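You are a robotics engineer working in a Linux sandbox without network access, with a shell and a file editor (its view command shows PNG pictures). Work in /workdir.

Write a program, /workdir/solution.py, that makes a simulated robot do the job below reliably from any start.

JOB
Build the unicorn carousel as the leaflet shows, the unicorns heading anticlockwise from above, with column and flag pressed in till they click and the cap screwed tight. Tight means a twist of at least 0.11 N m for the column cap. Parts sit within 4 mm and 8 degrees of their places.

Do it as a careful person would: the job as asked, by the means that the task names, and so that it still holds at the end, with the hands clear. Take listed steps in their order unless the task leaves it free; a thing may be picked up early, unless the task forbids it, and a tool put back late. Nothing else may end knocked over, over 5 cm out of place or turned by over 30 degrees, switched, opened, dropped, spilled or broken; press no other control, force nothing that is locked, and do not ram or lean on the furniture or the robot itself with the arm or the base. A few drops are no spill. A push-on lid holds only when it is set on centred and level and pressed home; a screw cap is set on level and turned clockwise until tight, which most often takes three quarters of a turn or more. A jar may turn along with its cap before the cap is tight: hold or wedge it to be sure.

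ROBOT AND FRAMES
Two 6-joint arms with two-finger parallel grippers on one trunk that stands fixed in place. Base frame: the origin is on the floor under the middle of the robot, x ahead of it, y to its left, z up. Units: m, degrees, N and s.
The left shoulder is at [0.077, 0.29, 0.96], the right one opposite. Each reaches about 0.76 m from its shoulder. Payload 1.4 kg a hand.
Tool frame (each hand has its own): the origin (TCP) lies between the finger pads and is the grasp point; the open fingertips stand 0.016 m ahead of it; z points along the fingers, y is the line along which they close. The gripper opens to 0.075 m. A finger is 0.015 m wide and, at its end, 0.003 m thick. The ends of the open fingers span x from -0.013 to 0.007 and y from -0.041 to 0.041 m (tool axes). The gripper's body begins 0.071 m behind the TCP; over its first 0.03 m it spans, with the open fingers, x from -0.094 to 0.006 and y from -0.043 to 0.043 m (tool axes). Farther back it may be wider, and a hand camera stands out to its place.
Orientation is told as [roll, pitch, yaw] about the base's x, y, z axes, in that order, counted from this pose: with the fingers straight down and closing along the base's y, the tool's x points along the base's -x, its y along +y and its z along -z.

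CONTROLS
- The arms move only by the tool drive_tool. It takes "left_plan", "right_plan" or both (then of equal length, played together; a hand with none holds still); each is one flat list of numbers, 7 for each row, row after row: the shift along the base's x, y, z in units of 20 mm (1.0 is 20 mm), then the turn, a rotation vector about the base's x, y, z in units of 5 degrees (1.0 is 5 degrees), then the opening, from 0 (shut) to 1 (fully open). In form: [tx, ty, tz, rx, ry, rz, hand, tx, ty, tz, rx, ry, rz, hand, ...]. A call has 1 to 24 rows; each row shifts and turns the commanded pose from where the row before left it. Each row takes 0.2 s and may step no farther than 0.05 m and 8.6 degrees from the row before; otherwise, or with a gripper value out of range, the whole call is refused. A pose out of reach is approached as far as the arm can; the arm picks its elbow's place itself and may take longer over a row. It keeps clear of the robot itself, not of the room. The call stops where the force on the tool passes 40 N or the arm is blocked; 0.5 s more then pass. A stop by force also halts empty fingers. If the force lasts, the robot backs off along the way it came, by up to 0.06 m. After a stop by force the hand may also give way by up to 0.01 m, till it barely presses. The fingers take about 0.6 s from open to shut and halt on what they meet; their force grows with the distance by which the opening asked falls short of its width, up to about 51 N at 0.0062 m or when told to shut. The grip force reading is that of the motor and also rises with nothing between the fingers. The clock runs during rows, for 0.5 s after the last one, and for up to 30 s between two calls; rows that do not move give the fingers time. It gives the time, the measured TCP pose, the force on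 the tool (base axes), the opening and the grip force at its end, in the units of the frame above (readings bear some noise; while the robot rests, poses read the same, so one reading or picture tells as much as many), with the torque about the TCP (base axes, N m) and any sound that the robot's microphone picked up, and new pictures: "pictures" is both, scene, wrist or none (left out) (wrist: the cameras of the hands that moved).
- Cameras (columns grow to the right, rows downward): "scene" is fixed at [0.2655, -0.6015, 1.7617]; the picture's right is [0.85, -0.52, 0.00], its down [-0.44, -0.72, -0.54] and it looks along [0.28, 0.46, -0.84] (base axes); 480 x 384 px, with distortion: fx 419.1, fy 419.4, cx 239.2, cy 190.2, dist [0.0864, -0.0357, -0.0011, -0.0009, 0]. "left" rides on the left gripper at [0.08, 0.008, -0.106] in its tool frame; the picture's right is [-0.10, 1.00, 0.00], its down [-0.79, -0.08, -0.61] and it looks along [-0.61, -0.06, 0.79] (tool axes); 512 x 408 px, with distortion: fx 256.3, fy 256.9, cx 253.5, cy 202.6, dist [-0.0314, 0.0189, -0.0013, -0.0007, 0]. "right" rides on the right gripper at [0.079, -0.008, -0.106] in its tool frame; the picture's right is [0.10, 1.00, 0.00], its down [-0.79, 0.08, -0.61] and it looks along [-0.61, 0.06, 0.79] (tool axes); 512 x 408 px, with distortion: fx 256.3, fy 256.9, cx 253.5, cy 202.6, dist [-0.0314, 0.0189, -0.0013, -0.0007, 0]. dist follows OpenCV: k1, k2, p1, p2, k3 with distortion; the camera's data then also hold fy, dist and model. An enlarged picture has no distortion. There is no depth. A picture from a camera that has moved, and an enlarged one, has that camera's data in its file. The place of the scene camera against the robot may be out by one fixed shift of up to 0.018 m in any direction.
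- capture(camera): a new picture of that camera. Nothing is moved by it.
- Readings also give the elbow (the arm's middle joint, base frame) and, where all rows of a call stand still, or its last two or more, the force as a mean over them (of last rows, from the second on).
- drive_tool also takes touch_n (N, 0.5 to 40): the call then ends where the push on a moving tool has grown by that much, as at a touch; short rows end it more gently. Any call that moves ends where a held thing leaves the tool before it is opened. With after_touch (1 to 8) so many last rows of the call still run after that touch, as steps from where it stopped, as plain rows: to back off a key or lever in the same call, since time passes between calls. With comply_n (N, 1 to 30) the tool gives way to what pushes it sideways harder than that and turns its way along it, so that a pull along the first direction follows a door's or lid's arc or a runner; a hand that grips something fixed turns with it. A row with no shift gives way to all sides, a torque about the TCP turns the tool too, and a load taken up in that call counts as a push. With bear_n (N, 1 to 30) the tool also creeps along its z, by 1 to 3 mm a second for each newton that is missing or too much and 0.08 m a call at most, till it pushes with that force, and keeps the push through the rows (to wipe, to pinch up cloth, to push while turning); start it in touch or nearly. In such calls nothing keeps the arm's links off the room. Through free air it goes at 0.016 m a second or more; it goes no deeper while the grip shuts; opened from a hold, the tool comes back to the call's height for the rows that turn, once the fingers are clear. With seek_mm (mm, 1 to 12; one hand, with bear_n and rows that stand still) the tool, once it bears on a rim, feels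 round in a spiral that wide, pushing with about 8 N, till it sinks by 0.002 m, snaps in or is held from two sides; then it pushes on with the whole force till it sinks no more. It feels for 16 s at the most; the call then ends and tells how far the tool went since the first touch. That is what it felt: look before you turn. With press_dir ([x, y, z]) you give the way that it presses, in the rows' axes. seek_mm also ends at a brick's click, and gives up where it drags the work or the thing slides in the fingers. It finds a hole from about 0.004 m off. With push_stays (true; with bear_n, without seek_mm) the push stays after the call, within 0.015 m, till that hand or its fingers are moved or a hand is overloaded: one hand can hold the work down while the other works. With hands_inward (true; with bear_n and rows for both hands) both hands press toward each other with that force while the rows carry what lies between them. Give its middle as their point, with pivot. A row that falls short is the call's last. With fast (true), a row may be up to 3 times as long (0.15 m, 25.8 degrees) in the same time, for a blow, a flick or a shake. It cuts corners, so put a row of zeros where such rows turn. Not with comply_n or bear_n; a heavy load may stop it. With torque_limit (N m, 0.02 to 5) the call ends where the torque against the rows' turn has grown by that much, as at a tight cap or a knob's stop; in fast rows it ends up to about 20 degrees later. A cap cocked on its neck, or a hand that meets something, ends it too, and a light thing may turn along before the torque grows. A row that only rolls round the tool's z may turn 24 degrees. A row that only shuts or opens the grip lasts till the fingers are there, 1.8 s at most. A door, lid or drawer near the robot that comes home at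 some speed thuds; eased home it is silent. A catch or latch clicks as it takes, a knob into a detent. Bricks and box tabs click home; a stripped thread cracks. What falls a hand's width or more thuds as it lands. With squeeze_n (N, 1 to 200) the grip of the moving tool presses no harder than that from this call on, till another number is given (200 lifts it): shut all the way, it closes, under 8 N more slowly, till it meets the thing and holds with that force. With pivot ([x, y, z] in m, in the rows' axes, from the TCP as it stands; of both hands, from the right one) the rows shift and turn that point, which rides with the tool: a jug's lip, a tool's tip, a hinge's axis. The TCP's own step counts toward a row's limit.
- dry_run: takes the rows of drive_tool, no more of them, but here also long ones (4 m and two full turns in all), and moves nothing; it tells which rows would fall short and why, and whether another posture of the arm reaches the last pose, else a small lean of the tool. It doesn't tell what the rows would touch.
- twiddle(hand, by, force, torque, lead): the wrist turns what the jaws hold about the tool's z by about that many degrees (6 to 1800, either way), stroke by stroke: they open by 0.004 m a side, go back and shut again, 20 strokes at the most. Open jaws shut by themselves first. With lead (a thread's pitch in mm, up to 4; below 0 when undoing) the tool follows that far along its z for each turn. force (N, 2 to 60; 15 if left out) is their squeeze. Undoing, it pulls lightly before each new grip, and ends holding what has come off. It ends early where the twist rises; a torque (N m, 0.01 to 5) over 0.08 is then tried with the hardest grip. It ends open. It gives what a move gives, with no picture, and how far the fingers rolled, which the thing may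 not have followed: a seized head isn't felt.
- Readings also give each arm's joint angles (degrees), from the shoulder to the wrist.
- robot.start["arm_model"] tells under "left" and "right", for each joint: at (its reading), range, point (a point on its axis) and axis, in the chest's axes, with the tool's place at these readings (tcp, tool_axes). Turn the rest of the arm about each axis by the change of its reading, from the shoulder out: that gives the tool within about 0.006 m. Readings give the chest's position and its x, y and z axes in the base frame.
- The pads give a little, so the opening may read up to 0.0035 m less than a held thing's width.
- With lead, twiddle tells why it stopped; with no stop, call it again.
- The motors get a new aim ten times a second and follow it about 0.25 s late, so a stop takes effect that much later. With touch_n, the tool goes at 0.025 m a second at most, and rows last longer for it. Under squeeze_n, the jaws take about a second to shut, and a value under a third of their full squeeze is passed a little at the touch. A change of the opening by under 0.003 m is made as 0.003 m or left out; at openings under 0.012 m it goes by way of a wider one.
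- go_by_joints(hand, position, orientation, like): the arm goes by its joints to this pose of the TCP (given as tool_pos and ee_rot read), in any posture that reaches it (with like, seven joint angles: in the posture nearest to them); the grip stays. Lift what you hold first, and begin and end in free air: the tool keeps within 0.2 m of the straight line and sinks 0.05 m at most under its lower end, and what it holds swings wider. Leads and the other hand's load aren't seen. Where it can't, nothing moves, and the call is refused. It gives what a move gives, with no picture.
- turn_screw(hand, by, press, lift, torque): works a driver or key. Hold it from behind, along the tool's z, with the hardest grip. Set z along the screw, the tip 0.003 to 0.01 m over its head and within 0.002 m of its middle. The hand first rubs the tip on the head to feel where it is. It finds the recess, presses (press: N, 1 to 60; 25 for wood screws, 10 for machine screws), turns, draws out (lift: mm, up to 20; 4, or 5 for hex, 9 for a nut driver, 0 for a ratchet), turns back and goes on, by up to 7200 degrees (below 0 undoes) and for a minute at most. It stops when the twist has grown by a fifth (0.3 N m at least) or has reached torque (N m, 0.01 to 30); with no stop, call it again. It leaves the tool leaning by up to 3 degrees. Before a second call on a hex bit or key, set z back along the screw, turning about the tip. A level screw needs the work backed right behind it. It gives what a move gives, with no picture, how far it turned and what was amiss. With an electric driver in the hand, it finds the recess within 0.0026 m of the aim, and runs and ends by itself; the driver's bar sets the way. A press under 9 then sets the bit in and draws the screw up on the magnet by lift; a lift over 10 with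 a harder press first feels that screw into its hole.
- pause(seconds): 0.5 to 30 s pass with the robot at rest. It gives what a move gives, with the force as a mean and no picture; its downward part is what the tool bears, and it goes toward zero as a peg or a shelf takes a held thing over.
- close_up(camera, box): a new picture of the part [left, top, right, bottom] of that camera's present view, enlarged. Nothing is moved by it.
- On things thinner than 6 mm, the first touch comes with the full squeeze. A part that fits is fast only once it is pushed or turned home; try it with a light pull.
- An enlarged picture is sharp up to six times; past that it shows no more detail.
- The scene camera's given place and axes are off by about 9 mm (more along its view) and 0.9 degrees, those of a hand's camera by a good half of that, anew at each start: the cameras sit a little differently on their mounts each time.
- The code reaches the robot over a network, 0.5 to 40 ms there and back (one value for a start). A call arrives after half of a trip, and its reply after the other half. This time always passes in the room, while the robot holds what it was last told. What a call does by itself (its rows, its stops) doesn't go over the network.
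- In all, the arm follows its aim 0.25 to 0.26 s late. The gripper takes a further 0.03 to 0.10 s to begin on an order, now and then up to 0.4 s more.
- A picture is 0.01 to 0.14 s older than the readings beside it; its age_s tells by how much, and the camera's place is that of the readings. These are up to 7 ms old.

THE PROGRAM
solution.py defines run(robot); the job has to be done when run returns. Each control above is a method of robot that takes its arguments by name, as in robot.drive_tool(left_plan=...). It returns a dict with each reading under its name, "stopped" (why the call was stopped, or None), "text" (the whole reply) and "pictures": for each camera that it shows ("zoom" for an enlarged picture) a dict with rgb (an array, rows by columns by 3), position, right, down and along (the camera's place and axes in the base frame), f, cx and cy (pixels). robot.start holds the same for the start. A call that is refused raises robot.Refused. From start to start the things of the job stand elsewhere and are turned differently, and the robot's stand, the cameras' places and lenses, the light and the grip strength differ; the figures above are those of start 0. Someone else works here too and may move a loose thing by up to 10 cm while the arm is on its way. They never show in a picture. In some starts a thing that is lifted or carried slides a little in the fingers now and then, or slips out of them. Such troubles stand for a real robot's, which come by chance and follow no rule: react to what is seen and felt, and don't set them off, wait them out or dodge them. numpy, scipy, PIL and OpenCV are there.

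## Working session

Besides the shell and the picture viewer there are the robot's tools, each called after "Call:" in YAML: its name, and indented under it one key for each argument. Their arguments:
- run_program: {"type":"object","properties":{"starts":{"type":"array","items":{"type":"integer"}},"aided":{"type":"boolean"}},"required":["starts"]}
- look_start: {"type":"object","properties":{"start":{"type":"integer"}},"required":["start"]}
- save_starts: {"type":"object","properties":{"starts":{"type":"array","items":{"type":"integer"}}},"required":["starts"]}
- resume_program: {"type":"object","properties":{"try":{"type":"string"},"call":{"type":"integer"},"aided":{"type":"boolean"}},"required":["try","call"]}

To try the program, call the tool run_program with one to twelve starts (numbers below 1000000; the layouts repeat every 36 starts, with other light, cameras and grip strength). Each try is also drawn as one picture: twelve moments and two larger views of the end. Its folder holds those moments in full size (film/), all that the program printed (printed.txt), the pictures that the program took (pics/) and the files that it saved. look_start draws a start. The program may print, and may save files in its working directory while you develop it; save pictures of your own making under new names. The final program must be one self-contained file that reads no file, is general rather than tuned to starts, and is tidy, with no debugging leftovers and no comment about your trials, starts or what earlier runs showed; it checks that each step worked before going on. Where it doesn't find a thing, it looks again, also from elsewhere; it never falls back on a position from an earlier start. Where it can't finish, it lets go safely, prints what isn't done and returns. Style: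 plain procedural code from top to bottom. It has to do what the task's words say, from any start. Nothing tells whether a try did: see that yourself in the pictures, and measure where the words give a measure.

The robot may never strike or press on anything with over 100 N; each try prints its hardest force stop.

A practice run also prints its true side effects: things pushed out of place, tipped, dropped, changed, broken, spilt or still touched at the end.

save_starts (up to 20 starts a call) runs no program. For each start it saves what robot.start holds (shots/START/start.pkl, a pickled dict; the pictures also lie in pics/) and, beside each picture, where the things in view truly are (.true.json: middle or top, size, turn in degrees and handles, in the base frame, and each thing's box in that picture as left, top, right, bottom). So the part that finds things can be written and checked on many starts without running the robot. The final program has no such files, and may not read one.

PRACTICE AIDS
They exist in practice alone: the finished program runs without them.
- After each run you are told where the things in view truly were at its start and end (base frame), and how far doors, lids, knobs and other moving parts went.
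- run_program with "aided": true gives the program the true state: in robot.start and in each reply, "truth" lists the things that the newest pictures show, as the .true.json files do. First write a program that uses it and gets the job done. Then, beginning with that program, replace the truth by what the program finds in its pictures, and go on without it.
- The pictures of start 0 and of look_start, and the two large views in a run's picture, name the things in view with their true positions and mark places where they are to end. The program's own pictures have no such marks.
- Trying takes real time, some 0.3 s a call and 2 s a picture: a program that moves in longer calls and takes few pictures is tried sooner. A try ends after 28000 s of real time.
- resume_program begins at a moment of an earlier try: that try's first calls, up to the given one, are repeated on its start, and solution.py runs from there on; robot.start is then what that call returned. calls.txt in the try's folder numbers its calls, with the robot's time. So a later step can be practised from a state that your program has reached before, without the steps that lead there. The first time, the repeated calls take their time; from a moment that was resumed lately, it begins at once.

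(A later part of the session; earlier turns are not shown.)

```bash
cd /workdir; cat src/60_vision.py src/65_views.py
```

```text
# ------------------------------------------------------------------------------ fitting outlines

def snap(arm, centre=None, radius=1.0):
    """An undistorted picture from the hand's camera, enlarged round a point if one is given."""
    camera, lens, size = tool_now(arm) @ arm["mount"], arm["lens"], arm["size"]
    local = 0.4 * UP if centre is None else carry(inv(camera), centre)
    span = 2 * radius * lens["f"] * norm(local) / local[2] ** 2
    half = size / 2 * np.clip(span / size[1], 1 / 6, 1)
    middle = np.clip(local[:2] / local[2] * lens["f"] + [lens["cx"], lens["cy"]], half, size - half)
    corners = np.r_[middle - half, middle + half].tolist()
    told = WORLD["robot"].close_up(camera=arm["side"], box=corners)["pictures"]["zoom"]
    own = moved_balls(tool_now(arm), hand_balls(arm["width"])[:IN_VIEW])
    picture = {"rgb": told["rgb"], "f": told["f"], "centre": np.array([told["cx"], told["cy"]]),
               "pose": camera, "arm": arm, "scale": told["f"] / norm(local),
               "smooth": cv2.GaussianBlur(told["rgb"].astype(np.float32), (0, 0), 0.8),
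               "hands": np.r_[own, arm_balls(other(arm), posture(other(arm)), other(arm)["width"])]}
    snapped(picture, told)  #D
    return picture


def pixels(picture, points):
    local = carry(inv(picture["pose"]), points)
    return local[..., :2] / np.maximum(local[..., 2:], MM) * picture["f"] + picture["centre"]


def rays(picture, spots):
    flat = (np.asarray(spots, float) - picture["centre"]) / picture["f"]
    return unit(np.insert(flat, 2, 1, axis=-1)) @ picture["pose"][:3, :3].T


def on_level(picture, spots, height):
    """Where the rays through these pixels meet a level plane."""
    eye, along = picture["pose"][:3, 3], rays(picture, spots)
    return eye + along * (height - eye[2]) / np.minimum(along[..., 2:], -0.01)


def hidden_by_shape(shape, points, eye):
    """Which points, in the shape's frame, it hides from the eye."""
    way, hidden = eye - points, np.zeros(len(points), bool)
    with np.errstate(all="ignore"):
        for cx, cy, r0, z0, r1, z1 in shape["faces"]:
            x, y = points[:, 0] - cx, points[:, 1] - cy
            if abs(z1 - z0) < 1e-6:
                t = (z0 - points[:, 2]) / way[:, 2]
                r = np.hypot(x + t * way[:, 0], y + t * way[:, 1])
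                hidden |= (t > 0) & (t < 1) & ((r - r0) * (r - r1) < 0)
                continue
            slope = (r1 - r0) / (z1 - z0)
            r, growth = r0 + slope * (points[:, 2] - z0), slope * way[:, 2]
            a = way[:, 0] ** 2 + way[:, 1] ** 2 - growth ** 2
            b = x * way[:, 0] + y * way[:, 1] - r * growth
            root = np.sqrt(b * b - a * (x * x + y * y - r * r))
            for t in ((-b - root) / a, (-b + root) / a):
                z = points[:, 2] + t * way[:, 2]
                hidden |= (t > 0) & (t < 1) & ((z - z0) * (z - z1) < 0)
        for planes in shape["blocks"]:
            rate = way @ planes[:, :3].T + 1e-12
            t = (planes[:, 3] - 0.2 * MM - points @ planes[:, :3].T) / rate
            hidden |= np.where(rate < 0, t, 0).max(1) < np.where(rate > 0, t, 1).min(1)
    return hidden


def hidden_by_balls(spheres, points, eye):
    way, centres = points - eye, spheres[:, :3] - eye
    length, dots = np.sum(way ** 2, axis=-1)[..., None], way @ centres.T
    t = np.clip(dots / length, 0, 1)
    return (np.sum(centres ** 2, axis=1) - 2 * t * dots + t * t * length
            < spheres[:, 3] ** 2).any(-1)


def hidden_by_solids(things, points, eyes):
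    """A rough test for many eyes at once; gives a row for each eye."""
    hidden = np.zeros((len(eyes), len(points)), bool)
    for thing in things:
        back = inv(thing["pose"])
        origins = carry(back, eyes)[:, None]
        way = carry(back, points) - origins + 1e-9
        for solid in thing["shape"]["solids"]:
            start, half = origins - solid[:3], solid[3:6] + solid[6] * np.array([1, 1, 0])
            low, high = (-half - start) / way, (half - start) / way
            enter = np.minimum(low, high).max(-1).clip(0)
            leave = np.maximum(low, high).min(-1).clip(None, 0.98)
            hit = enter < leave
            if solid[6]:
                t = -np.sum(start[..., :2] * way[..., :2], -1) / np.sum(way[..., :2] ** 2, -1)
                nearest = start + np.clip(t, enter, leave)[..., None] * way
                hit &= norm(nearest[..., :2], axis=-1) < solid[6]
            hidden |= hit
    return hidden


def hidden_by_things(things, points, eye):
    hidden = np.zeros(len(points), bool)
    for thing in things:
        bound = np.r_[middle_of(thing), thing["shape"]["radius"]][None]
        near = hidden_by_balls(bound, points, eye) & ~hidden
        if near.any():
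            back = inv(thing["pose"])
            hidden[near] = hidden_by_shape(thing["shape"], carry(back, points[near]),
                                           carry(back, eye))
    return hidden


def outline(shape, eye, gap):
    """Points and tangents of the edges that the shape shows to the eye, in its own frame."""
    rows = []
    for cx, cy, r, z, out, up in shape["rims"]:
        count = int(np.clip(2 * np.pi * r / gap, 12, 120))
        c, s = [f(np.arange(count) * 2 * np.pi / count) for f in (np.cos, np.sin)]
        rows.append(np.c_[cx + r * c, cy + r * s, z + 0 * c, -s, c, 0 * c,
                          out * c, out * s, up + 0 * c])
    lines = [np.r_[ends, 0, 0, 0] for ends in shape["lines"]]
    for cx, cy, r0, z0, r1, z1 in shape["faces"]:
        if z1 - z0 > 2 * MM:
            slope = (r1 - r0) / (z1 - z0)
            cosine = (r0 + slope * (eye[2] - z0)) / (np.hypot(eye[0] - cx, eye[1] - cy) + 1e-9)
            for sign in (1, -1) if abs(cosine) < 0.95 else ():
                angle = bearing(eye - [cx, cy, 0]) + sign * np.arccos(cosine)
                c, s = np.cos(angle), np.sin(angle)
                lines.append(np.array([cx + r0 * c, cy + r0 * s, z0,
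                                       cx + r1 * c, cy + r1 * s, z1, c, s, -slope]))
    for row in lines:
        way = row[3:6] - row[:3]
        count = int(np.clip(norm(way) / gap, 1, 60))
        points = row[:3] + way * (np.arange(count)[:, None] + 0.5) / count
        rows.append(np.c_[points, np.tile(np.r_[unit(way), row[6:]], (count, 1))])
    rows = np.concatenate(rows)
    rows = rows[~hidden_by_shape(shape, rows[:, :3] + 0.25 * MM * rows[:, 6:], eye)]
    return rows[:, :3], rows[:, 3:6]


def drawn(picture, thing):
    """The visible points of a thing's outline: in its frame, in the picture, and their normals."""
    pose, eye = thing["pose"], picture["pose"][:3, 3]
    gap = 5 * norm(middle_of(thing) - eye) / picture["f"]
    local, tangents = outline(thing["shape"], carry(inv(pose), eye), gap)
    points = carry(pose, local)
    spots = pixels(picture, points)
    along = unit(pixels(picture, carry(pose, local + 1e-4 * tangents)) - spots)
    keep = (spots > 4).all(1) & (spots < np.array(picture["rgb"].shape[1::-1]) - 5).all(1)
    keep &= ~hidden_by_balls(picture["hands"], points, eye)
    others = [one for one in all_but(thing, thing.get("original")) if one.get("sure")]
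    keep[keep] = ~hidden_by_things(others, points[keep] + 0.3 * MM * unit(eye - points[keep]), eye)
    return local[keep], spots[keep], along[keep] @ [[0, 1], [-1, 0]]


def sample(image, spots):
    return cv2.remap(image, *spots.astype(np.float32).transpose(2, 0, 1), cv2.INTER_LINEAR,
                     borderMode=cv2.BORDER_REPLICATE)


def best_slide(picture, thing, reach):
    """The shift in pixels, up to reach, that lays a thing's outline best on the edges."""
    if "edges" not in picture:
        gx, gy = [cv2.Sobel(picture["smooth"], -1, *way, scale=0.125) for way in ((1, 0), (0, 1))]
        xx, xy, yy = (gx * gx).sum(2), (gx * gy).sum(2), (gy * gy).sum(2)
        picture["edges"] = [
            cv2.GaussianBlur(((xx * c * c + 2 * xy * c * s + yy * s * s) / (xx + yy + 25)) ** 3,
                             (0, 0), 1.3)
            for c, s in [(float(np.cos(a)), float(np.sin(a))) for a in np.arange(12) * np.pi / 12]]
    maps = [np.pad(edges, reach) for edges in picture["edges"]]
    _, spots, normals = drawn(picture, thing)
    size = 2 * reach + 1
    score = np.zeros((size, size), np.float32)
    for (x, y), way in zip(np.round(spots).astype(int),
                           np.round(bearing(normals) * 12 / np.pi).astype(int) % 12):
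        score += maps[way][y:y + size, x:x + size]
    away = np.linspace(-1, 1, size) ** 2
    score = (score + 1e-6) * (1 - 0.12 * (away + away[:, None]))
    return np.array(np.unravel_index(score.argmax(), score.shape))[::-1] - reach


def find_edges(picture, thing, reach, slide=0):
    """For each point of the outline, the three strongest edges across it."""
    local, spots, normals = drawn(picture, thing)
    if len(local) < 5:
        return None
    steps = np.arange(-reach - 1, reach + 1.01, 0.5)
    across = (spots + slide)[:, None] + steps[:, None] * normals[:, None]
    along = normals[:, None, ::-1] * [1, -1]
    profile = sum(sample(picture["smooth"], across + k * along) for k in (-1, 0, 1)) / 3
    slope = cv2.GaussianBlur(norm(profile[:, 2:] - profile[:, :-2], axis=2), (5, 1), 1)
    before, here, after = slope[:, :-2], slope[:, 1:-1], slope[:, 2:]
    peaks = np.where((here > before) & (here >= after), here, 0)
    top = np.arange(len(local))[:, None], np.argsort(-peaks, axis=1)[:, :3]
    offsets = steps[2:-2] + 0.25 * (before - after) / np.minimum(before - 2 * here + after, -1e-6)
    power = peaks[top]
    found = power > np.maximum(2.5, 0.2 * power[:, :1])
    levels = np.where(found, offsets[top], 1e3) + np.sum(normals * (spots + slide), 1)[:, None]
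    return {"picture": picture, "thing": thing, "local": local, "normals": normals,
            "levels": levels, "power": power * found, "slide": slide}


def misfit(cue, slide=0):
    """How far each point of the outline lies from its nearest edge, and how strong that is."""
    spots = pixels(cue["picture"], carry(cue["thing"]["pose"], cue["local"])) + slide
    errors = np.sum(cue["normals"] * spots, 1)[:, None] - cue["levels"]
    nearest = np.arange(len(errors)), abs(errors).argmin(1)
    return errors[nearest], cue["power"][nearest]


def near(subject, shifts, turns, pose=None, reference=None):
    """A belief that a thing or camera has a pose, maybe relative to another, within mm and deg."""
    spread = np.r_[np.broadcast_to(shifts, 3) * MM, np.broadcast_to(turns, 3) * DEG]
    return subject, reference, subject["pose"].copy() if pose is None else pose, spread


def improve(cues, beliefs, scale):
    """One Gauss-Newton step on the poses that the beliefs are about; gives the information."""
    free = list({id(belief[0]): belief[0] for belief in beliefs}.values())
    slots = {id(one): slice(6 * i, 6 * i + 6) for i, one in enumerate(free)}
    rows, errors = [], []

    def add(error, blocks):
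        row = np.zeros((len(error), 6 * len(free)))
        for one, block in blocks:
            if id(one) in slots:
                row[:, slots[id(one)]] = block
        rows.append(row)
        errors.append(error)

    for cue in cues:
        picture, thing, normals = cue["picture"], cue["thing"], cue["normals"]
        error, power = misfit(cue, cue["slide"])
        weight = (np.sqrt(np.minimum(power / 12, 1) * min(1, 80 / len(error)))
                  / (1 + (error / scale) ** 2))
        error = error - np.sum(normals * cue["slide"], 1)
        cue["slide"] = 0
        points = carry(thing["pose"], cue["local"])
        local = carry(inv(picture["pose"]), points)
        pull = np.c_[normals, -np.sum(normals * local[:, :2], 1) / local[:, 2]]
        pull = pull * (weight * picture["f"] / local[:, 2])[:, None] @ picture["pose"][:3, :3].T
        add(weight * error, [(one, sign * np.c_[pull, np.cross(points - one["pose"][:3, 3], pull)])
                             for one, sign in ((thing, 1), (picture, -1))])
    for subject, reference, pose, spread in beliefs:
        expected = pose if reference is None else reference["pose"] @ pose
        own = np.kron(np.eye(2), expected[:3, :3].T) / spread[:, None]
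        blocks = [(subject, own)]
        if reference is not None:
            lever = np.eye(6)
            lever[:3, 3:] = np.cross(np.eye(3), expected[:3, 3] - reference["pose"][:3, 3]).T
            blocks.append((reference, -own @ lever))
        add(own @ difference(subject["pose"], expected), blocks)
    matrix = np.concatenate(rows)
    information = matrix.T @ matrix
    step = -np.linalg.solve(information, matrix.T @ np.concatenate(errors))
    for one in free:
        one["pose"] = nudged(one["pose"], step[slots[id(one)]])
    return information


def fit(pictures, searches, beliefs):
    """Lay outlines on the pictures' edges. searches: each thing and how far off it may be.

    Each thing's "match" then tells, for each picture, the share of its outline that fits.
    """
    cues = []
    for picture, (thing, doubt) in itertools.product(pictures, searches):
        scale = picture["f"] / norm(middle_of(thing) - picture["pose"][:3, 3])
        slide = best_slide(picture, thing, int(np.clip(doubt * scale, 2, 110))) if doubt else 0
        cues.append(find_edges(picture, thing, 8, slide))
    for reach, scales in ((0, (5, 5, 4)), (8, (4, 3, 2)), (5, (2, 1.5, 1)), (3, (0.8, 0.8))):
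        if reach:
            cues = [find_edges(picture, thing, reach)
                    for picture, (thing, _) in itertools.product(pictures, searches)]
        for scale in scales:
            information = improve([cue for cue in cues if cue], beliefs, scale)
    for i, (thing, _) in enumerate(searches):
        own = cues[i::len(searches)]
        thing["match"] = np.array([np.mean(abs(misfit(cue)[0]) < 1.2) if cue else 0 for cue in own])
        thing["points"] = np.array([len(cue["local"]) if cue else 0 for cue in own])
    fitted(pictures, searches, cues)  #D
    return information
# ---------------------------------------------------------------------------------------- views

def viewpoints(arm, aims, radius, distances, elevations, obstacles=None, count=5000):
    """Random clear postures from which the hand's camera sees a ball round one of the aims."""
    lens = arm["lens"]
    spots = RANDOM.uniform(0, arm["size"], (1000, 2))
    sights = unit(np.insert((spots - [lens["cx"], lens["cy"]]) / lens["f"], 2, 1, axis=1))
    ranges = RANDOM.uniform(*distances, 1000)
    hand = moved_balls(inv(arm["mount"]), hand_balls(arm["width"])[:IN_VIEW])
    spare = np.arccos(sights @ unit(hand[:, :3]).T) - hand[:, 3] / norm(hand[:, :3], axis=1)
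    rim = np.minimum(spots, arm["size"] - spots).min(1) / lens["f"] * sights[:, 2] ** 2
    spare = np.minimum(spare.min(1), rim) * ranges * (sights[:, 2] > 0.8)
    chosen = RANDOM.choice(np.flatnonzero(spare > min(radius, np.quantile(spare, 0.98))), count)
    centres = RANDOM.choice(np.reshape(aims, (-1, 3)), count)
    heading = bearing(centres - arm["root"][:3, 3]) + RANDOM.uniform(-110, 110, count) * DEG
    cameras = (hand_pose(heading, RANDOM.uniform(-35, 100, count) * DEG)
               @ turn(Z, RANDOM.uniform(-60, 60, count) * DEG) @ arm["mount"])
    along = np.einsum("nij,nj->ni", cameras[:, :3, :3], sights[chosen])
    cameras[:, :3, 3] = centres - along * ranges[chosen, None]
    joints = solve_joints(arm["root"], cameras @ inv(arm["mount"]))
    elevation = np.arcsin(-along[:, 2]) / DEG
    good = (leeway(joints) > 3 * DEG) & (elevation > elevations[0]) & (elevation < elevations[1])
    joints = joints[good][:250]
    return joints[room(arm, joints, obstacles) > 0.025]


def sightlines(arm, postures, points, things):
    """For each posture and point: whether the camera sees it, and the way from it to the camera."""
    cameras, lens = tool_pose(arm["root"], postures) @ arm["mount"], arm["lens"]
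    local, eyes = carry(inv(cameras), points), cameras[:, :3, 3]
    spots = local[..., :2] / np.maximum(local[..., 2:], MM) * lens["f"] + [lens["cx"], lens["cy"]]
    seen = ((spots > 8) & (spots < arm["size"] - 8)).all(-1)
    own = moved_balls(inv(arm["mount"]), hand_balls(arm["width"])[:IN_VIEW])
    beside = arm_balls(other(arm), posture(other(arm)), other(arm)["width"])
    for row, eye, ahead in zip(seen, eyes, local):
        row[row] = ~(hidden_by_balls(own, ahead[row], np.zeros(3))
                     | hidden_by_balls(beside, points[row], eye))
    solid = [thing for thing in things if thing["kind"] != "unknown"]
    return seen & ~hidden_by_solids(solid, points, eyes), eyes[:, None] - points


def tour(arm, postures, points, things, count, near_enough):
    """Visit postures that between them show the points well and from different sides."""
    seen, ways = sightlines(arm, postures, points, things)
    wanted = seen / np.maximum(norm(ways, axis=-1), near_enough) ** 3 * (0.3 + unit(ways)[..., 2])
    for _ in range(count):
        gain = wanted.sum(1) / (wanted.sum(1).max(initial=0) + 1e-9)
        i = go_to_one(arm, postures, 0.05 * effort(arm, postures) - gain)
        yield
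        apart = norm(unit(ways) - unit(ways[i]), axis=-1)
        wanted = wanted * np.where(seen[i], 0.55 * np.minimum(apart, 0.9), 1)


def go_to_one(arm, postures, costs):
    """Travel to the cheapest of some postures that there is a way to."""
    for i in np.argsort(costs)[:4]:
        path = find_way(arm, postures[i])
        if path:
            follow(arm, path)
            return i
    raise Trouble(f"no posture for the {arm['side']} arm to go to")


def effort(arm, postures):
    return norm((postures - posture(arm)) * [1, 1, 1, 0.5, 0.5, 0.3], axis=-1)


def park(arm):
    """Draw the arm back to its own side."""
    rest = np.array([15 * arm["sign"], -15, 90, 75, 0, 0]) * DEG
    if effort(arm, rest) > 5 * DEG:
        travel(arm, rest)


# ---------------------------------------------------------------------------------- calibration

CALIBRATION_SPREAD = np.r_[[6 * MM] * 3, [DEG] * 3, [3 * MM] * 3, [0.5 * DEG] * 3,
                           0, [1.5 * DEG] * 5, [0.3] * 12]


def set_calibration(arm, values):
    values = values * CALIBRATION_SPREAD
    arm.update(root=arm["stand"] @ twist(values[:6]), mount=arm["given mount"] @ twist(values[6:12]),
               offset=values[12:18], sag=SAG * (1 + values[18:24]), play=PLAY * (1 + values[24:]))


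def solve_calibration(base, views):
    """Fit both arms' errors and the base's place to the views; gives each view's misfit."""
    count = len(CALIBRATION_SPREAD)

    def misfits(values):
        base["pose"] = shift(*values[-2:] * 0.01, TABLE)
        errors = []
        for arm, own, part in zip(WORLD["arms"], views, values[:-2].reshape(2, count)):
            set_calibration(arm, part)
            if own:
                read, torques, slack, seen, weights, _ = map(np.array, zip(*own))
                joints = read + arm["offset"] + arm["sag"] * torques - arm["play"] * slack
                error = difference(tool_pose(arm["root"], joints) @ arm["mount"] @ seen, base["pose"])
                errors.append(np.einsum("nij,nj->ni", weights, error))
        return np.concatenate(errors)

    first = np.r_[np.zeros(2 * count), base["pose"][:2, 3] / 0.01]
    result = least_squares(lambda values: np.r_[misfits(values).ravel(), values[:-2]], first,
                           method="lm", xtol=1e-4, ftol=1e-4)
    WORLD["calibration"] = result.x  #D
    return norm(misfits(result.x), axis=1)


def view_base(arm, base, doubt):
    """One sighting of the base for the calibration, or None."""
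    picture = snap(arm, middle_of(base), 0.07 + doubt)
    trial = {**base, "original": base}
    for attempt in range(20):
        jitter = RANDOM.normal(0, min(attempt, 1), 6) * np.repeat([0.4 * doubt, 2.5 * DEG], 3)
        trial["pose"] = nudged(base["pose"], jitter * [1, 1, 1, 1, 1, 0])
        information = fit([picture], [(trial, doubt + 0.01)], [near(trial, 40, 10, base["pose"])])
        if trial["match"][0] > 0.7 and trial["points"][0] > 120:
            spread = inv(information) / 4 + np.diag(np.r_[[0.25 * MM] * 3, [0.06 * DEG] * 2, 1] ** 2)
            return (arm["read"], weight_torques(arm["read"]), arm["slack"],
                    inv(picture["pose"]) @ trial["pose"], np.linalg.cholesky(inv(spread)).T,
                    table_grey(picture, trial))
    return None


def table_grey(picture, base):
    """The colour of the bare table round the base."""
    points, eye = carry(base["pose"], circle(80, 0, 60) * MM), picture["pose"][:3, 3]
    points = points[~hidden_by_things([base], points, eye)]
    return np.median(sample(picture["smooth"], pixels(picture, points)[None])[0], axis=0)


def calibrate(base):
    """Look at the base from many postures and learn how the arms and cameras truly stand."""
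    views = [[], []]
    for arm, own in zip(WORLD["arms"], views):
        park(other(arm))
        been, missed = [posture(arm)], 0
        while len(own) < 9:
            postures = viewpoints(arm, middle_of(base), 0.07 if own else 0.085, (0.22, 0.45),
                                  (35 if own else 55, 85))
            apart = norm((postures[:, None] - np.array(been)) * [2, 1, 1, 1, 1, 0.6], axis=2).min(1)
            go_to_one(arm, postures, -apart if own else effort(arm, postures))
            been.append(posture(arm))
            view = view_base(arm, base, 0.04 if len(own) < 2 else 0.015)
            missed += view is None
            if missed > 2 + len(own):
                return False
            if view:
                own.append(view)
                misfits = solve_calibration(base, views)
        arm["grey"] = np.median([view[-1] for view in own], axis=0)
        say("cal", arm["side"], missed, misfits.round(1), arm["grey"])  #D
    return misfits.max() < 10
```

```bash
cd /workdir; cat src/70_search.py dev/debug.py dev/t_survey.py dev/sv.py dev/fits.py build.py py
```

```text
# ------------------------------------------------------------------------------- finding things

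# Ranges of hue and saturation and the least brightness, with the table's grey as 1.
COLOURS = {"purple": (250, 295, 0.33, 1, 0.45), "teal": (140, 185, 0.18, 1, 0.6),
           "blue": (200, 235, 0.4, 1, 0.4), "red": (345, 9, 0.58, 1, 0.5),
           "orange": (9, 29, 0.64, 1, 0.5), "gold": (30, 55, 0.64, 1, 0.4),
           "wood": (22, 50, 0.3, 0.68, 0.7), "pink": (310, 350, 0.25, 0.8, 0.6),
           "white": (0, 359.99, 0, 0.27, 1.25)}


def coloured(picture, colour):
    if "hsv" not in picture:
        picture["hsv"] = cv2.split(cv2.cvtColor(picture["smooth"] / picture["arm"]["grey"],
                                                cv2.COLOR_RGB2HSV))
    hue, saturation, value = picture["hsv"]
    first, last, dull, vivid, dark = COLOURS[colour]
    return (((hue - first) % 360 <= (last - first) % 360) & (saturation >= dull)
            & (saturation <= vivid) & (value > dark))


def uncovered(picture, things, boards):
    """A mask of the picture that is 0 where the hands or these things are."""
    mask = np.ones(picture["rgb"].shape[:2], np.uint8)
    hands = moved_balls(inv(picture["pose"]), picture["hands"])
    for (x, y, z, radius) in hands[hands[:, 2] > 0.02]:
        spot = np.array([x, y]) / z * picture["f"] + picture["centre"]
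        cv2.circle(mask, np.int32(spot).tolist(), int(1.1 * radius / z * picture["f"]), 0, -1)
    for thing in things:
        for solid in thing["shape"]["solids"][thing["kind"].endswith("board") and not boards:]:
            points = carry(thing["pose"], corners_of(solid))
            if carry(inv(picture["pose"]), points)[:, 2].max() > 0.02:
                hull = cv2.convexHull(np.int32(pixels(picture, points).clip(-9000, 9000)))
                cv2.fillConvexPoly(mask, hull, 0)
    return cv2.erode(mask, np.ones((5, 5)))


def evidence(pictures, thing, decoys=()):
    """For each picture and colour of the thing: 1 where it shows, -1 where not, 0 if in doubt."""
    known = [one for one in all_but(thing) if one["sure"]] + list(decoys)
    maps = []
    for picture in pictures:
        free = uncovered(picture, known, thing["kind"] == "board")
        blur = max(1, MM * picture["scale"])
        maps.append([])
        for colour, _ in thing["shape"]["paint"]:
            value = np.maximum(2.0 * coloured(picture, colour), coloured(picture, "white")) - 1
            value = cv2.dilate(np.float32(value), np.ones((2 * round(blur) + 1,) * 2)) * free
            maps[-1].append(np.pad(cv2.GaussianBlur(value, (0, 0), 1.3 * blur), 1))
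    return maps


def support(pictures, maps, shape, poses):
    """For each pose and picture, how well the colours agree, from -1 to 1."""
    def values(picture, image, points):
        return sample(image, pixels(picture, carry(poses, points)) + 1)

    scores = []
    for picture, images in zip(pictures, maps):
        means = [values(picture, image, points).mean(1)
                 for image, (_, points) in zip(images, shape["paint"])]
        scores.append(0.5 * means[0] + 0.5 * np.mean(means, axis=0))
        if "surround" in shape:
            scores[-1] -= values(picture, images[0], shape["surround"] * MM).clip(0).mean(1)
    return np.array(scores).T


def resting(shape, rest, rows):
    """Poses on the table. Rows are x, y, lift, yaw and two tilts."""
    x, y, lift, yaw, roll, pitch = rows.T
    poses = (shift(x, y) @ turn(X, roll) @ turn(Y, pitch) @ turn(Z, yaw) @ turn(X, rest * DEG)
             @ shift(*-shape["paint"][0][1].mean(0)))
    poses[:, 2, 3] += TABLE + abs(lift) - carry(poses, shape["corners"])[..., 2].min(1)
    return poses


def search(thing, pictures, maps):
    """The poses, one for each way of lying, that fit the colours best; the best comes first."""
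    shape, found = thing["shape"], []
    height = TABLE + min(shape["middle"][2], 0.02)
    seeds = np.vstack([on_level(picture, np.argwhere(images[0] > 0.2)[:, ::-1] - 1, height)
                       for picture, images in zip(pictures, maps)])
    seeds = seeds[(abs(seeds[:, :2] - [0.55, 0]) < [0.42, 0.8]).all(1)]
    if not len(seeds):
        return []
    _, first = np.unique(np.round(seeds / (shape["radius"] / 8)), axis=0, return_index=True)
    free = np.array([1, 1, 0, 1, 0, 0] if shape.get("level") else [1] * 6)
    spread = np.r_[[0.3 * shape["radius"]] * 2, 4 * MM, 0.7, [min(0.12, 0.004 / shape["radius"])] * 2]
    for rest in shape["rests"]:
        rows = RANDOM.normal(0, spread * [1, 1, 1, 10, 0.5, 0.5], (3000, 6)) * free
        rows[:, :2] += seeds[RANDOM.choice(first, 3000), :2]
        for step in 0.72 ** np.arange(9):
            poses = resting(shape, rest, rows)
            scores = support(pictures, maps, shape, poses).clip(-0.4).sum(1)
            scores -= 0.05 * norm(rows[:, [2, 4, 5]] / [0.01, 0.2, 0.2], axis=1) ** 2
            best = np.argsort(-scores)[:int(60 * step) + 5]
            steps = RANDOM.normal(0, step * spread, (400, 6)) * RANDOM.integers(0, 2, (400, 6))
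            rows = np.r_[rows[best], rows[RANDOM.choice(best, 400)] + steps * free]
        found.append((scores[best[0]], poses[best[0]]))
    thing["scores"] = sorted([score for score, _ in found])[::-1]  #D
    return [pose for _, pose in sorted(found, key=lambda pair: -pair[0])]


def variants(thing, pose):
    """The pose turned in the ways that the thing's colours cannot tell apart."""
    centre = shift(*carry(pose, thing["shape"]["paint"][0][1].mean(0)))
    return [centre @ turn(Z, yaw * DEG) @ inv(centre) @ pose
            for yaw in thing["shape"].get("yaws", [0])]


def refine(thing, pictures, guesses, doubt=4 * MM, enough=1.0):
    """Fit the outline from each guess and keep the best; gives the share of it that fits."""
    spread = ((20, 20, 1), (0.3, 0.3, 10)) if thing["shape"].get("level") else (15, 10)
    cameras, best = [picture["pose"] for picture in pictures], (-1, thing["pose"])
    for guess in guesses:
        thing["pose"] = guess
        fit(pictures, [(thing, doubt)],
            [near(thing, *spread)] + [near(picture, 0.8, 0.15) for picture in pictures])
        share = thing["match"] @ thing["points"] / (thing["points"].sum() + 10)
        best = max(best, (share, thing["pose"]), key=lambda pair: pair[0])
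        for picture, camera in zip(pictures, cameras):
            picture["pose"] = camera
        if share > enough:
            break
    thing["pose"] = best[1]
    return best[0]


def recognise(thing, pictures):
    """Find a thing's exact pose in close pictures; tells whether it is there."""
    maps, before = evidence(pictures, thing), thing["pose"]
    share = refine(thing, pictures, [before]) if thing["sure"] else 0
    for _ in range(2):
        if share < 0.72:
            guesses = [variant for pose in search(thing, pictures, maps)
                       for variant in variants(thing, pose)]
            share = refine(thing, pictures, guesses + [thing["pose"]])
    colours = support(pictures, maps, thing["shape"], thing["pose"][None]).mean()
    say("recognise", thing["kind"], f"share {share:.2f} colours {colours:.2f}", mm(middle_of(thing)), f"lean {lean(thing['pose']) / DEG:.1f} moved {norm(difference(thing['pose'], before)[:3]) / MM:.1f}")  #D
    thing["sure"] = share > 0.5 and colours > 0.1
    if not thing["sure"]:
        thing["pose"] = before
    return thing["sure"]


def nearer_arm(point):
    return min(WORLD["arms"], key=lambda arm: norm(arm["stand"][:3, 3] - point))


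def inspect(thing, arm=None, margin=0.015):
    """Look at a thing from two sides; tells whether it is there."""
    centre, radius = middle_of(thing), thing["shape"]["radius"]
    arm = arm or nearer_arm(centre)
    park(other(arm))
    corners = thing["shape"]["corners"]
    points = centre + 0.8 * (carry(thing["pose"], RANDOM.choice(corners, 24)) - centre)
    postures = viewpoints(arm, centre, radius + margin, (0.17 + radius, 0.36 + radius), (25, 85))
    pictures = [snap(arm, centre, radius + margin)
                for _ in tour(arm, postures, points, all_but(thing), 2, 0.3 + radius)]
    return recognise(thing, pictures)


def survey(arms, xs, ys, count):
    """Pictures of a part of the table; each arm takes those of its own side."""
    pictures = []
    for arm in arms:
        park(other(arm))
        points = lattice(xs, ys, [TABLE + 0.01])
        points = points[(points[:, 1] * arm["sign"] > -0.1) | (len(arms) == 1)]
        postures = viewpoints(arm, points, 0.1, (0.3, 0.5), (35, 90))
        pictures += [snap(arm) for _ in tour(arm, postures, points, WORLD["things"], count, 0.42)]
    return pictures


def survey_table():
    return survey(WORLD["arms"], np.arange(0.2, 0.86, 0.06), np.arange(-0.66, 0.67, 0.06), 7)


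def spot(thing, pictures):
    """Look closely at the likeliest places of a thing in these pictures, till it is found."""
    decoys = []
    for _ in range(3):
        for pose in search(thing, pictures, evidence(pictures, thing, decoys))[:1]:
            thing.update(pose=pose, sure=False)
            if inspect(thing):
                return True
            decoys.append(dict(thing))
    return False


def locate(thing, arm=None):
    """Make sure of where a loose thing is: where it was, else near by, else anywhere."""
    if inspect(thing, arm):
        return
    centre, offsets = middle_of(thing), np.arange(-0.15, 0.16, 0.05)
    if not (spot(thing, survey([nearer_arm(centre)], centre[0] + offsets, centre[1] + offsets, 3))
            or spot(thing, survey_table())):
        raise Trouble(f"the {thing['kind']} is not to be found")


def best_pictures(pictures, thing, count=5):
    return sorted(pictures, key=lambda picture: -len(drawn(picture, thing)[0]))[:count]


def find_large(kind, pictures):
    """Something large enough to be fitted in the survey's own pictures."""
    thing = new_thing(kind, np.eye(4))
    maps = evidence(pictures, thing)
    for needed in (0.7, 0.65, 0.6, 0.55, 0.5):
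        for pose in search(thing, pictures, maps):
            thing["pose"] = pose
            share = refine(thing, best_pictures(pictures, thing), variants(thing, pose), 0.012)
            say(kind, f"{share:.2f}", mm(middle_of(thing)))  #D
            if share > needed:
                thing["sure"] = True
                return
    raise Trouble(f"the {kind} is not to be found")


def find_small(kind, pictures):
    thing = new_thing(kind, np.eye(4))
    for _ in range(2):
        if spot(thing, pictures):
            return
        pictures += survey_table()
    raise Trouble(f"the {kind} is not to be found")


def stock_boards(pictures):
    """Tell the two boards apart and put in the poles and unicorns that stand on them."""
    for kind in ("unicorn board", "pole board"):
        shape = SHAPES[kind]
        maps = evidence(pictures, {"kind": kind, "shape": shape})
        options = [(board, board["pose"] @ turn(Z, 90 * DEG * k))
                   for board in things_of("board") for k in range(4)]
        scores = support(pictures, maps, shape, np.array([pose for _, pose in options]))
        board, pose = options[scores.sum(1).argmax()]
        board.update(kind=kind, shape=shape, pose=pose)
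        share = refine(board, best_pictures(pictures, board), [pose], 0.006)
        say(kind, f"{share:.2f}", scores.sum(1), dg(bearing(board["pose"][:3, 0])))  #D
    rack, stable = things_of("pole board")[0]["pose"], things_of("unicorn board")[0]["pose"]
    poses = np.array([stable @ shift(x * MM, y * MM, BOARD * MM) @ turn(Z, np.pi)
                      for x, y in UNICORN_PEGS])
    probe = {"kind": "purple unicorn", "shape": SHAPES["purple unicorn"]}
    purple = support(pictures, evidence(pictures, probe), probe["shape"], poses).sum(1)
    say("purple", purple)  #D
    for pose, score in zip(poses, purple):
        kind = "purple unicorn" if score > np.median(purple) else "white unicorn"
        new_thing(kind, pose)["sure"] = True
    for x, y in RACK_HOLES:
        new_thing("pole", rack @ shift(x * MM, y * MM, BOARD * MM))["sure"] = True


def find_base():
    """Find the base by its colour and calibrate the arms on it."""
    for arm in WORLD["arms"]:
        park(arm)
    base = new_thing("base", np.eye(4))
    points = lattice(np.arange(0.3, 0.7, 0.06), np.arange(-0.18, 0.2, 0.06), [TABLE])
    for arm in WORLD["arms"] * 2:
        park(other(arm))
        postures = viewpoints(arm, points.mean(0), 0.13, (0.36, 0.5), (50, 90))
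        pictures = [snap(arm) for _ in tour(arm, postures, points, WORLD["things"], 2, 0.42)]
        for pose in search(base, pictures, evidence(pictures, base)):
            base["pose"] = pose
            if calibrate(base):
                base["sure"] = True
                return
    raise Trouble("the base is not to be found")


def take_stock():
    """Find everything on the table, keeping high above it until it is known."""
    new_thing("room", np.eye(4))
    unknown = new_thing("unknown", np.eye(4))
    find_base()
    pictures = survey_table()
    WORLD["tiles"] = pictures  #D
    find_large("leaflet", pictures)
    for kind in ("deck", "canopy", "column"):
        find_small(kind, pictures)
    find_large("board", pictures)
    find_large("board", pictures)
    stock_boards(pictures)
    for kind in ["disc", "cap", "crown", "flag"] + ["long straw", "short straw"] * 2:
        find_small(kind, pictures)
    WORLD["things"] = all_but(unknown)
import pickle as _pk, time as _tm, os as _os
np.set_printoptions(precision=2,suppress=True,linewidth=170)
_DBG={'calls':0,'pics':[],'t0':_tm.time()}
def say(*a):
    with open('log.txt','a') as f: print(f"[{_DBG['calls']}|{WORLD.get('reply',{}).get('clock',0):.0f}]",*a,file=f)
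def trace(arm,plan,reply):
    _DBG['calls']+=1
    if reply['stopped'] or reply.get('sound'): say('EVENT',arm['side'],reply['stopped'],reply.get('sound'))
def mm(v): return np.round(np.asarray(v)*1e3,1)
def dg(v): return np.round(np.asarray(v)/DEG,2)
def md(v): return f'{mm(v[:3])}{dg(v[3:])}'
def keep(name,obj): _pk.dump(obj,open(name+'.pkl','wb'))
def load(path): return _pk.load(open(path,'rb'))
def slim(p): return {**{k:p[k] for k in ('rgb','f','centre','hands')},'pose':p['pose'].copy(),'side':p['arm']['side'] if 'arm' in p else p['side'],'n':p.get('n',-1),'scale':p.get('scale',p['f']/.4)}
def fat(p):
    p=dict(p);p['smooth']=cv2.GaussianBlur(p['rgb'].astype(np.float32),(0,0),.8);p['pose']=p['pose'].copy();p.setdefault('scale',p['f']/.4)
    for a in WORLD['arms']:
        if a['side']==p['side']: p['arm']=a
    return p
def snapped(p,told):
    _DBG['calls']+=1;p['n']=_DBG['calls'];a=p['arm']
    p['drift']=difference(standing(told['position'],told['along'],told['right']),tool_pose(a['stand'],a['read'])@a['given mount'])
    if _DBG.get('keep'): _DBG['pics'].append(slim(p))
def overlay(p,things,z=1.5,text=''):
    im=cv2.resize(p['rgb'],None,fx=z,fy=z,interpolation=cv2.INTER_CUBIC)
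    for k,t in enumerate(things):
        for x in drawn(p,t)[1]: cv2.circle(im,tuple(np.round(((x+.5)*z-.5)*16).astype(int).tolist()),13,[(255,255,0),(0,255,0),(0,255,255),(255,0,0)][k%4],-1,cv2.LINE_AA,4)
    im=np.ascontiguousarray(im[::-1,::-1]);cv2.putText(im,text,(4,16),0,.5,(255,255,0),1,cv2.LINE_AA)
    return im
def fitted(pictures,searches,cues):
    _DBG['cues']=cues
    if _DBG.get('draw'):
        _os.makedirs('fit',exist_ok=True)
        for i,p in enumerate(pictures):
            ts=[t for t,_ in searches]
            cv2.imwrite(f"fit/{p.get('n',0):04d}.jpg",overlay(p,ts,1,f"{p.get('n')} "+' '.join(f"{t['kind']}:{t['match'][i]:.2f}" for t in ts))[:,:,::-1])
def grid(ims,cols=3,scale=1,out='/tmp/a.png'):
    ims=[cv2.resize(np.ascontiguousarray(i),None,fx=scale,fy=scale,interpolation=cv2.INTER_CUBIC if scale>1 else cv2.INTER_AREA) for i in ims]
    h=max(i.shape[0] for i in ims);w=max(i.shape[1] for i in ims);M=np.zeros(((len(ims)+cols-1)//cols*h,cols*w,3),np.uint8)
    for k,i in enumerate(ims): M[k//cols*h:k//cols*h+i.shape[0],k%cols*w:k%cols*w+i.shape[1]]=i
    cv2.imwrite(out,M[:,:,::-1])
def begin(robot):
    WORLD['robot']=robot;WORLD['arms']=[new_arm('left',1,robot.start),new_arm('right',-1,robot.start)];take_readings(robot.start)
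def save_world(name):
    keep(name,dict(arms=WORLD['arms'],things=WORLD['things'],extra={k:v for k,v in WORLD.items() if k not in ('robot','arms','things','reply','tiles','calibration')}));say('saved',name)
def load_world(path,robot=None):
    D=load(path);WORLD.update(D['extra']);WORLD['arms']=D['arms'];WORLD['things']=D['things']
    for t in D['things']: t['shape']=SHAPES[t['kind']]
    if robot: WORLD['robot']=robot;take_readings(robot.start)
def run(robot):
    begin(robot);t0=_tm.time();_DBG['draw']=1
    try: take_stock()
    except Trouble as e: print('TROUBLE',e)
    print('t',round(_tm.time()-t0));save_world('world')
    if 'tiles' in WORLD: keep('survey',dict(pics=[slim(p) for p in WORLD['tiles']],base=things_of('base')[0]['pose'],arms=WORLD['arms']))
from lib import *
def world(r):
    D=load(f'../runs/{r}/survey.pkl');WORLD['arms']=D['arms'];WORLD['things']=[];new_thing('room',np.eye(4));base=new_thing('base',D['base']);base['sure']=True
    for a in D['arms']:
        if 'grey' not in a: a['grey']=np.median([table_grey(fat(p),base) for p in D['cal'] if p['side']==a['side']],0).astype(np.float32)
    return [fat(p) for p in D['pics']]
PAL=dict(wood=(120,80,40),white=(255,255,255),purple=(160,60,255),teal=(0,220,200),blue=(0,80,255),red=(255,0,0),orange=(255,130,0),gold=(255,255,0),pink=(255,120,200))
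def classes(p):
    im=np.zeros_like(p['rgb'])
    for k,c in PAL.items(): im[coloured(p,k)]=c
    return im[::-1,::-1]
import sys,glob,cv2,numpy as np,os
from lib import grid
# usage: fits.py cols scale run:n,n,... (n = call number; takes the last fit picture at or before n; n* takes the last two)
ims=[]
for a in sys.argv[3:]:
    r,ns=a.split(':');d=glob.glob(f'/workdir/runs/{r}*')[0];F=sorted(glob.glob(d+'/fit/*.jpg'));N=[int(os.path.basename(f)[:4]) for f in F]
    for n in ns.split(','):
        k=max(i for i,x in enumerate(N) if x<=int(n.rstrip('*')))
        ims+=[cv2.imread(f)[:,:,::-1] for f in F[k-n.count('*'):k+1]]
grid(ims,int(sys.argv[1]),float(sys.argv[2]))
#!/usr/bin/env python3
import sys,glob,re
arg=sys.argv[1] if len(sys.argv)>1 else ''
parts=[open(f).read().rstrip('\n') for f in sorted(glob.glob('/workdir/src/[0-9]*.py'))]
text='\n\n\n'.join(parts)+'\n'
if arg=='final':
    text=''.join(l for l in text.splitlines(True) if not l.rstrip().endswith('#D'))
else:
    text+='\n'+open('/workdir/dev/debug.py').read()
    open('/workdir/dev/lib.py','w').write(text)
    if arg=='lib': sys.exit()
    if arg: text+='\n'+open(arg).read()
compile(text,'solution.py','exec')
open('/workdir/solution.py','w').write(text)
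#!/bin/bash
rm -f /tmp/a.png; cd /workdir/dev; PYTHONPATH=/workdir/dev:$PYTHONPATH exec python3 "$@"
```

```bash
cd /workdir; cat runs/018_start0/log.txt | head -70; ls runs | tail; cat shots/0/pics/000_scene.true.json | head -c 1500
```

```text
[28|64] cal left 0 [0.6 0.9 1.  1.3 0.8 0.8 1.3 0.6 1.1] [105.42 106.05 108.36]
[51|121] cal right 0 [0.6 0.9 1.  1.3 0.8 0.8 1.3 0.6 1.1 1.1 1.5 0.9 1.7 0.5 1.  1.1 1.6 3. ] [112.82 113.91 116.15]
[90|214] leaflet 0.94 [854.2 -57.  873.3]
[95|225] recognise deck share 0.80 colours 0.97 [ 727.9 -444.7  765.3] lean 0.1 moved 5.6
[101|241] recognise canopy share 0.85 colours 0.60 [679.5 372.  775. ] lean 4.8 moved 2.1
[108|261] recognise column share 0.79 colours 0.56 [ 442.  -143.8  761.5] lean 90.6 moved 3.1
[108|261] board 0.82 [ 600.8 -356.8  744.1]
[108|261] board 0.91 [603.5 235.1 743.6]
[108|261] unicorn board 0.89 [-1.3  -4.61 -5.51 -5.55  1.69 -4.3  -2.92 -1.38] 4.75
[108|261] pole board 0.68 [-2.   -3.51 -2.09 -3.65] -179.26
[108|261] purple [ 2.16 -1.03  2.92 -0.97]
[113|277] recognise disc share 0.55 colours 0.91 [ 672.  -230.1  755.3] lean 0.8 moved 2.8
[121|301] recognise cap share 0.88 colours 0.07 [409.6 148.2 751.1] lean 0.1 moved 1.7
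[127|317] recognise cap share 0.56 colours -0.02 [592.2 750.4 756. ] lean 18.7 moved 82.3
[131|326] recognise cap share 0.14 colours -0.01 [554.8 708.7 751.1] lean 147.2 moved 7.1
[171|411] recognise cap share 0.74 colours 0.77 [409.  148.3 751. ] lean 0.3 moved 1.6
[176|423] recognise crown share 0.33 colours 0.48 [496.2 376.5 750.4] lean 168.8 moved 17.6
[181|442] recognise crown share 0.03 colours -0.00 [ 669.3 -441.   757.7] lean 177.2 moved 7.9
[185|453] recognise crown share 0.06 colours 0.00 [ 676.5 -419.5  766.1] lean 99.3 moved 9.3
[230|565] recognise crown share 0.45 colours 0.52 [495.9 378.1 757.6] lean 12.2 moved 1.9
[235|583] recognise crown share 0.06 colours 0.00 [ 672.8 -413.7  757.7] lean 170.1 moved 6.7
[240|594] recognise crown share 0.47 colours 0.00 [ 570.  -404.1  759.6] lean 86.4 moved 91.2
[278|692] saved world
014_start0
014_start3
015_start0
015_start3
016_start0
016_start3
017_start1
017_start2
018_start0
018_start3
{"time_s": 0.0, "things": [{"name": "carousel base", "centre": [0.592, -0.027, 0.763], "size": [0.124, 0.124, 0.046], "yaw": -73.0, "tilt": 0, "foot_top_z": [0.74, 0.786], "box": [203, 159, 246, 198]}, {"name": "bearing disc", "centre": [0.679, -0.226, 0.754], "size": [0.05, 0.05, 0.01], "yaw": -39.0, "tilt": 0, "foot_top_z": [0.749, 0.759], "box": [279, 207, 299, 226]}, {"name": "carousel deck", "centre": [0.736, -0.44, 0.764], "size": [0.15, 0.15, 0.031], "yaw": -144.0, "tilt": 0, "foot_top_z": [0.749, 0.78], "box": [326, 241, 389, 301]}, {"name": "carousel pole", "centre": [0.544, -0.281, 0.811], "size": [0.006, 0.006, 0.124], "yaw": -89.0, "tilt": 2, "foot_top_z": [0.749, 0.873], "box": [257, 237, 262, 254]}, {"name": "long straw", "centre": [0.427, -0.12, 0.76], "size": [0.012, 0.012, 0.04], "yaw": -94.0, "tilt": 0, "foot_top_z":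 [0.74, 0.78], "box": [185, 222, 191, 234]}, {"name": "foam unicorn", "centre": [0.502, 0.33, 0.779], "size": [0.064, 0.012, 0.061], "yaw": -175.0, "tilt": 0, "foot_top_z": [0.749, 0.81], "box": [132, 99, 152, 114]}, {"name": "carousel pole", "centre": [0.545, -0.331, 0.811], "size": [0.006, 0.006, 0.124], "yaw": -89.0, "tilt": 2, "foot_top_z": [0.749, 0.873], "box": [268, 254, 275, 271]}, {"name": "short straw", "centre": [0.4, -0.39, 0.749], "size": [0.012, 0.012, 0.019], "yaw": -148.0, "tilt": 0, "foot_top_z": [0.74, 0.759]}, {"name": "foam unicorn", "centre": [0.507, 0.28, 0.779], "size": [0.064, 0.012, 0.061], "yaw": -175.0, "tilt": 0, "foot
```

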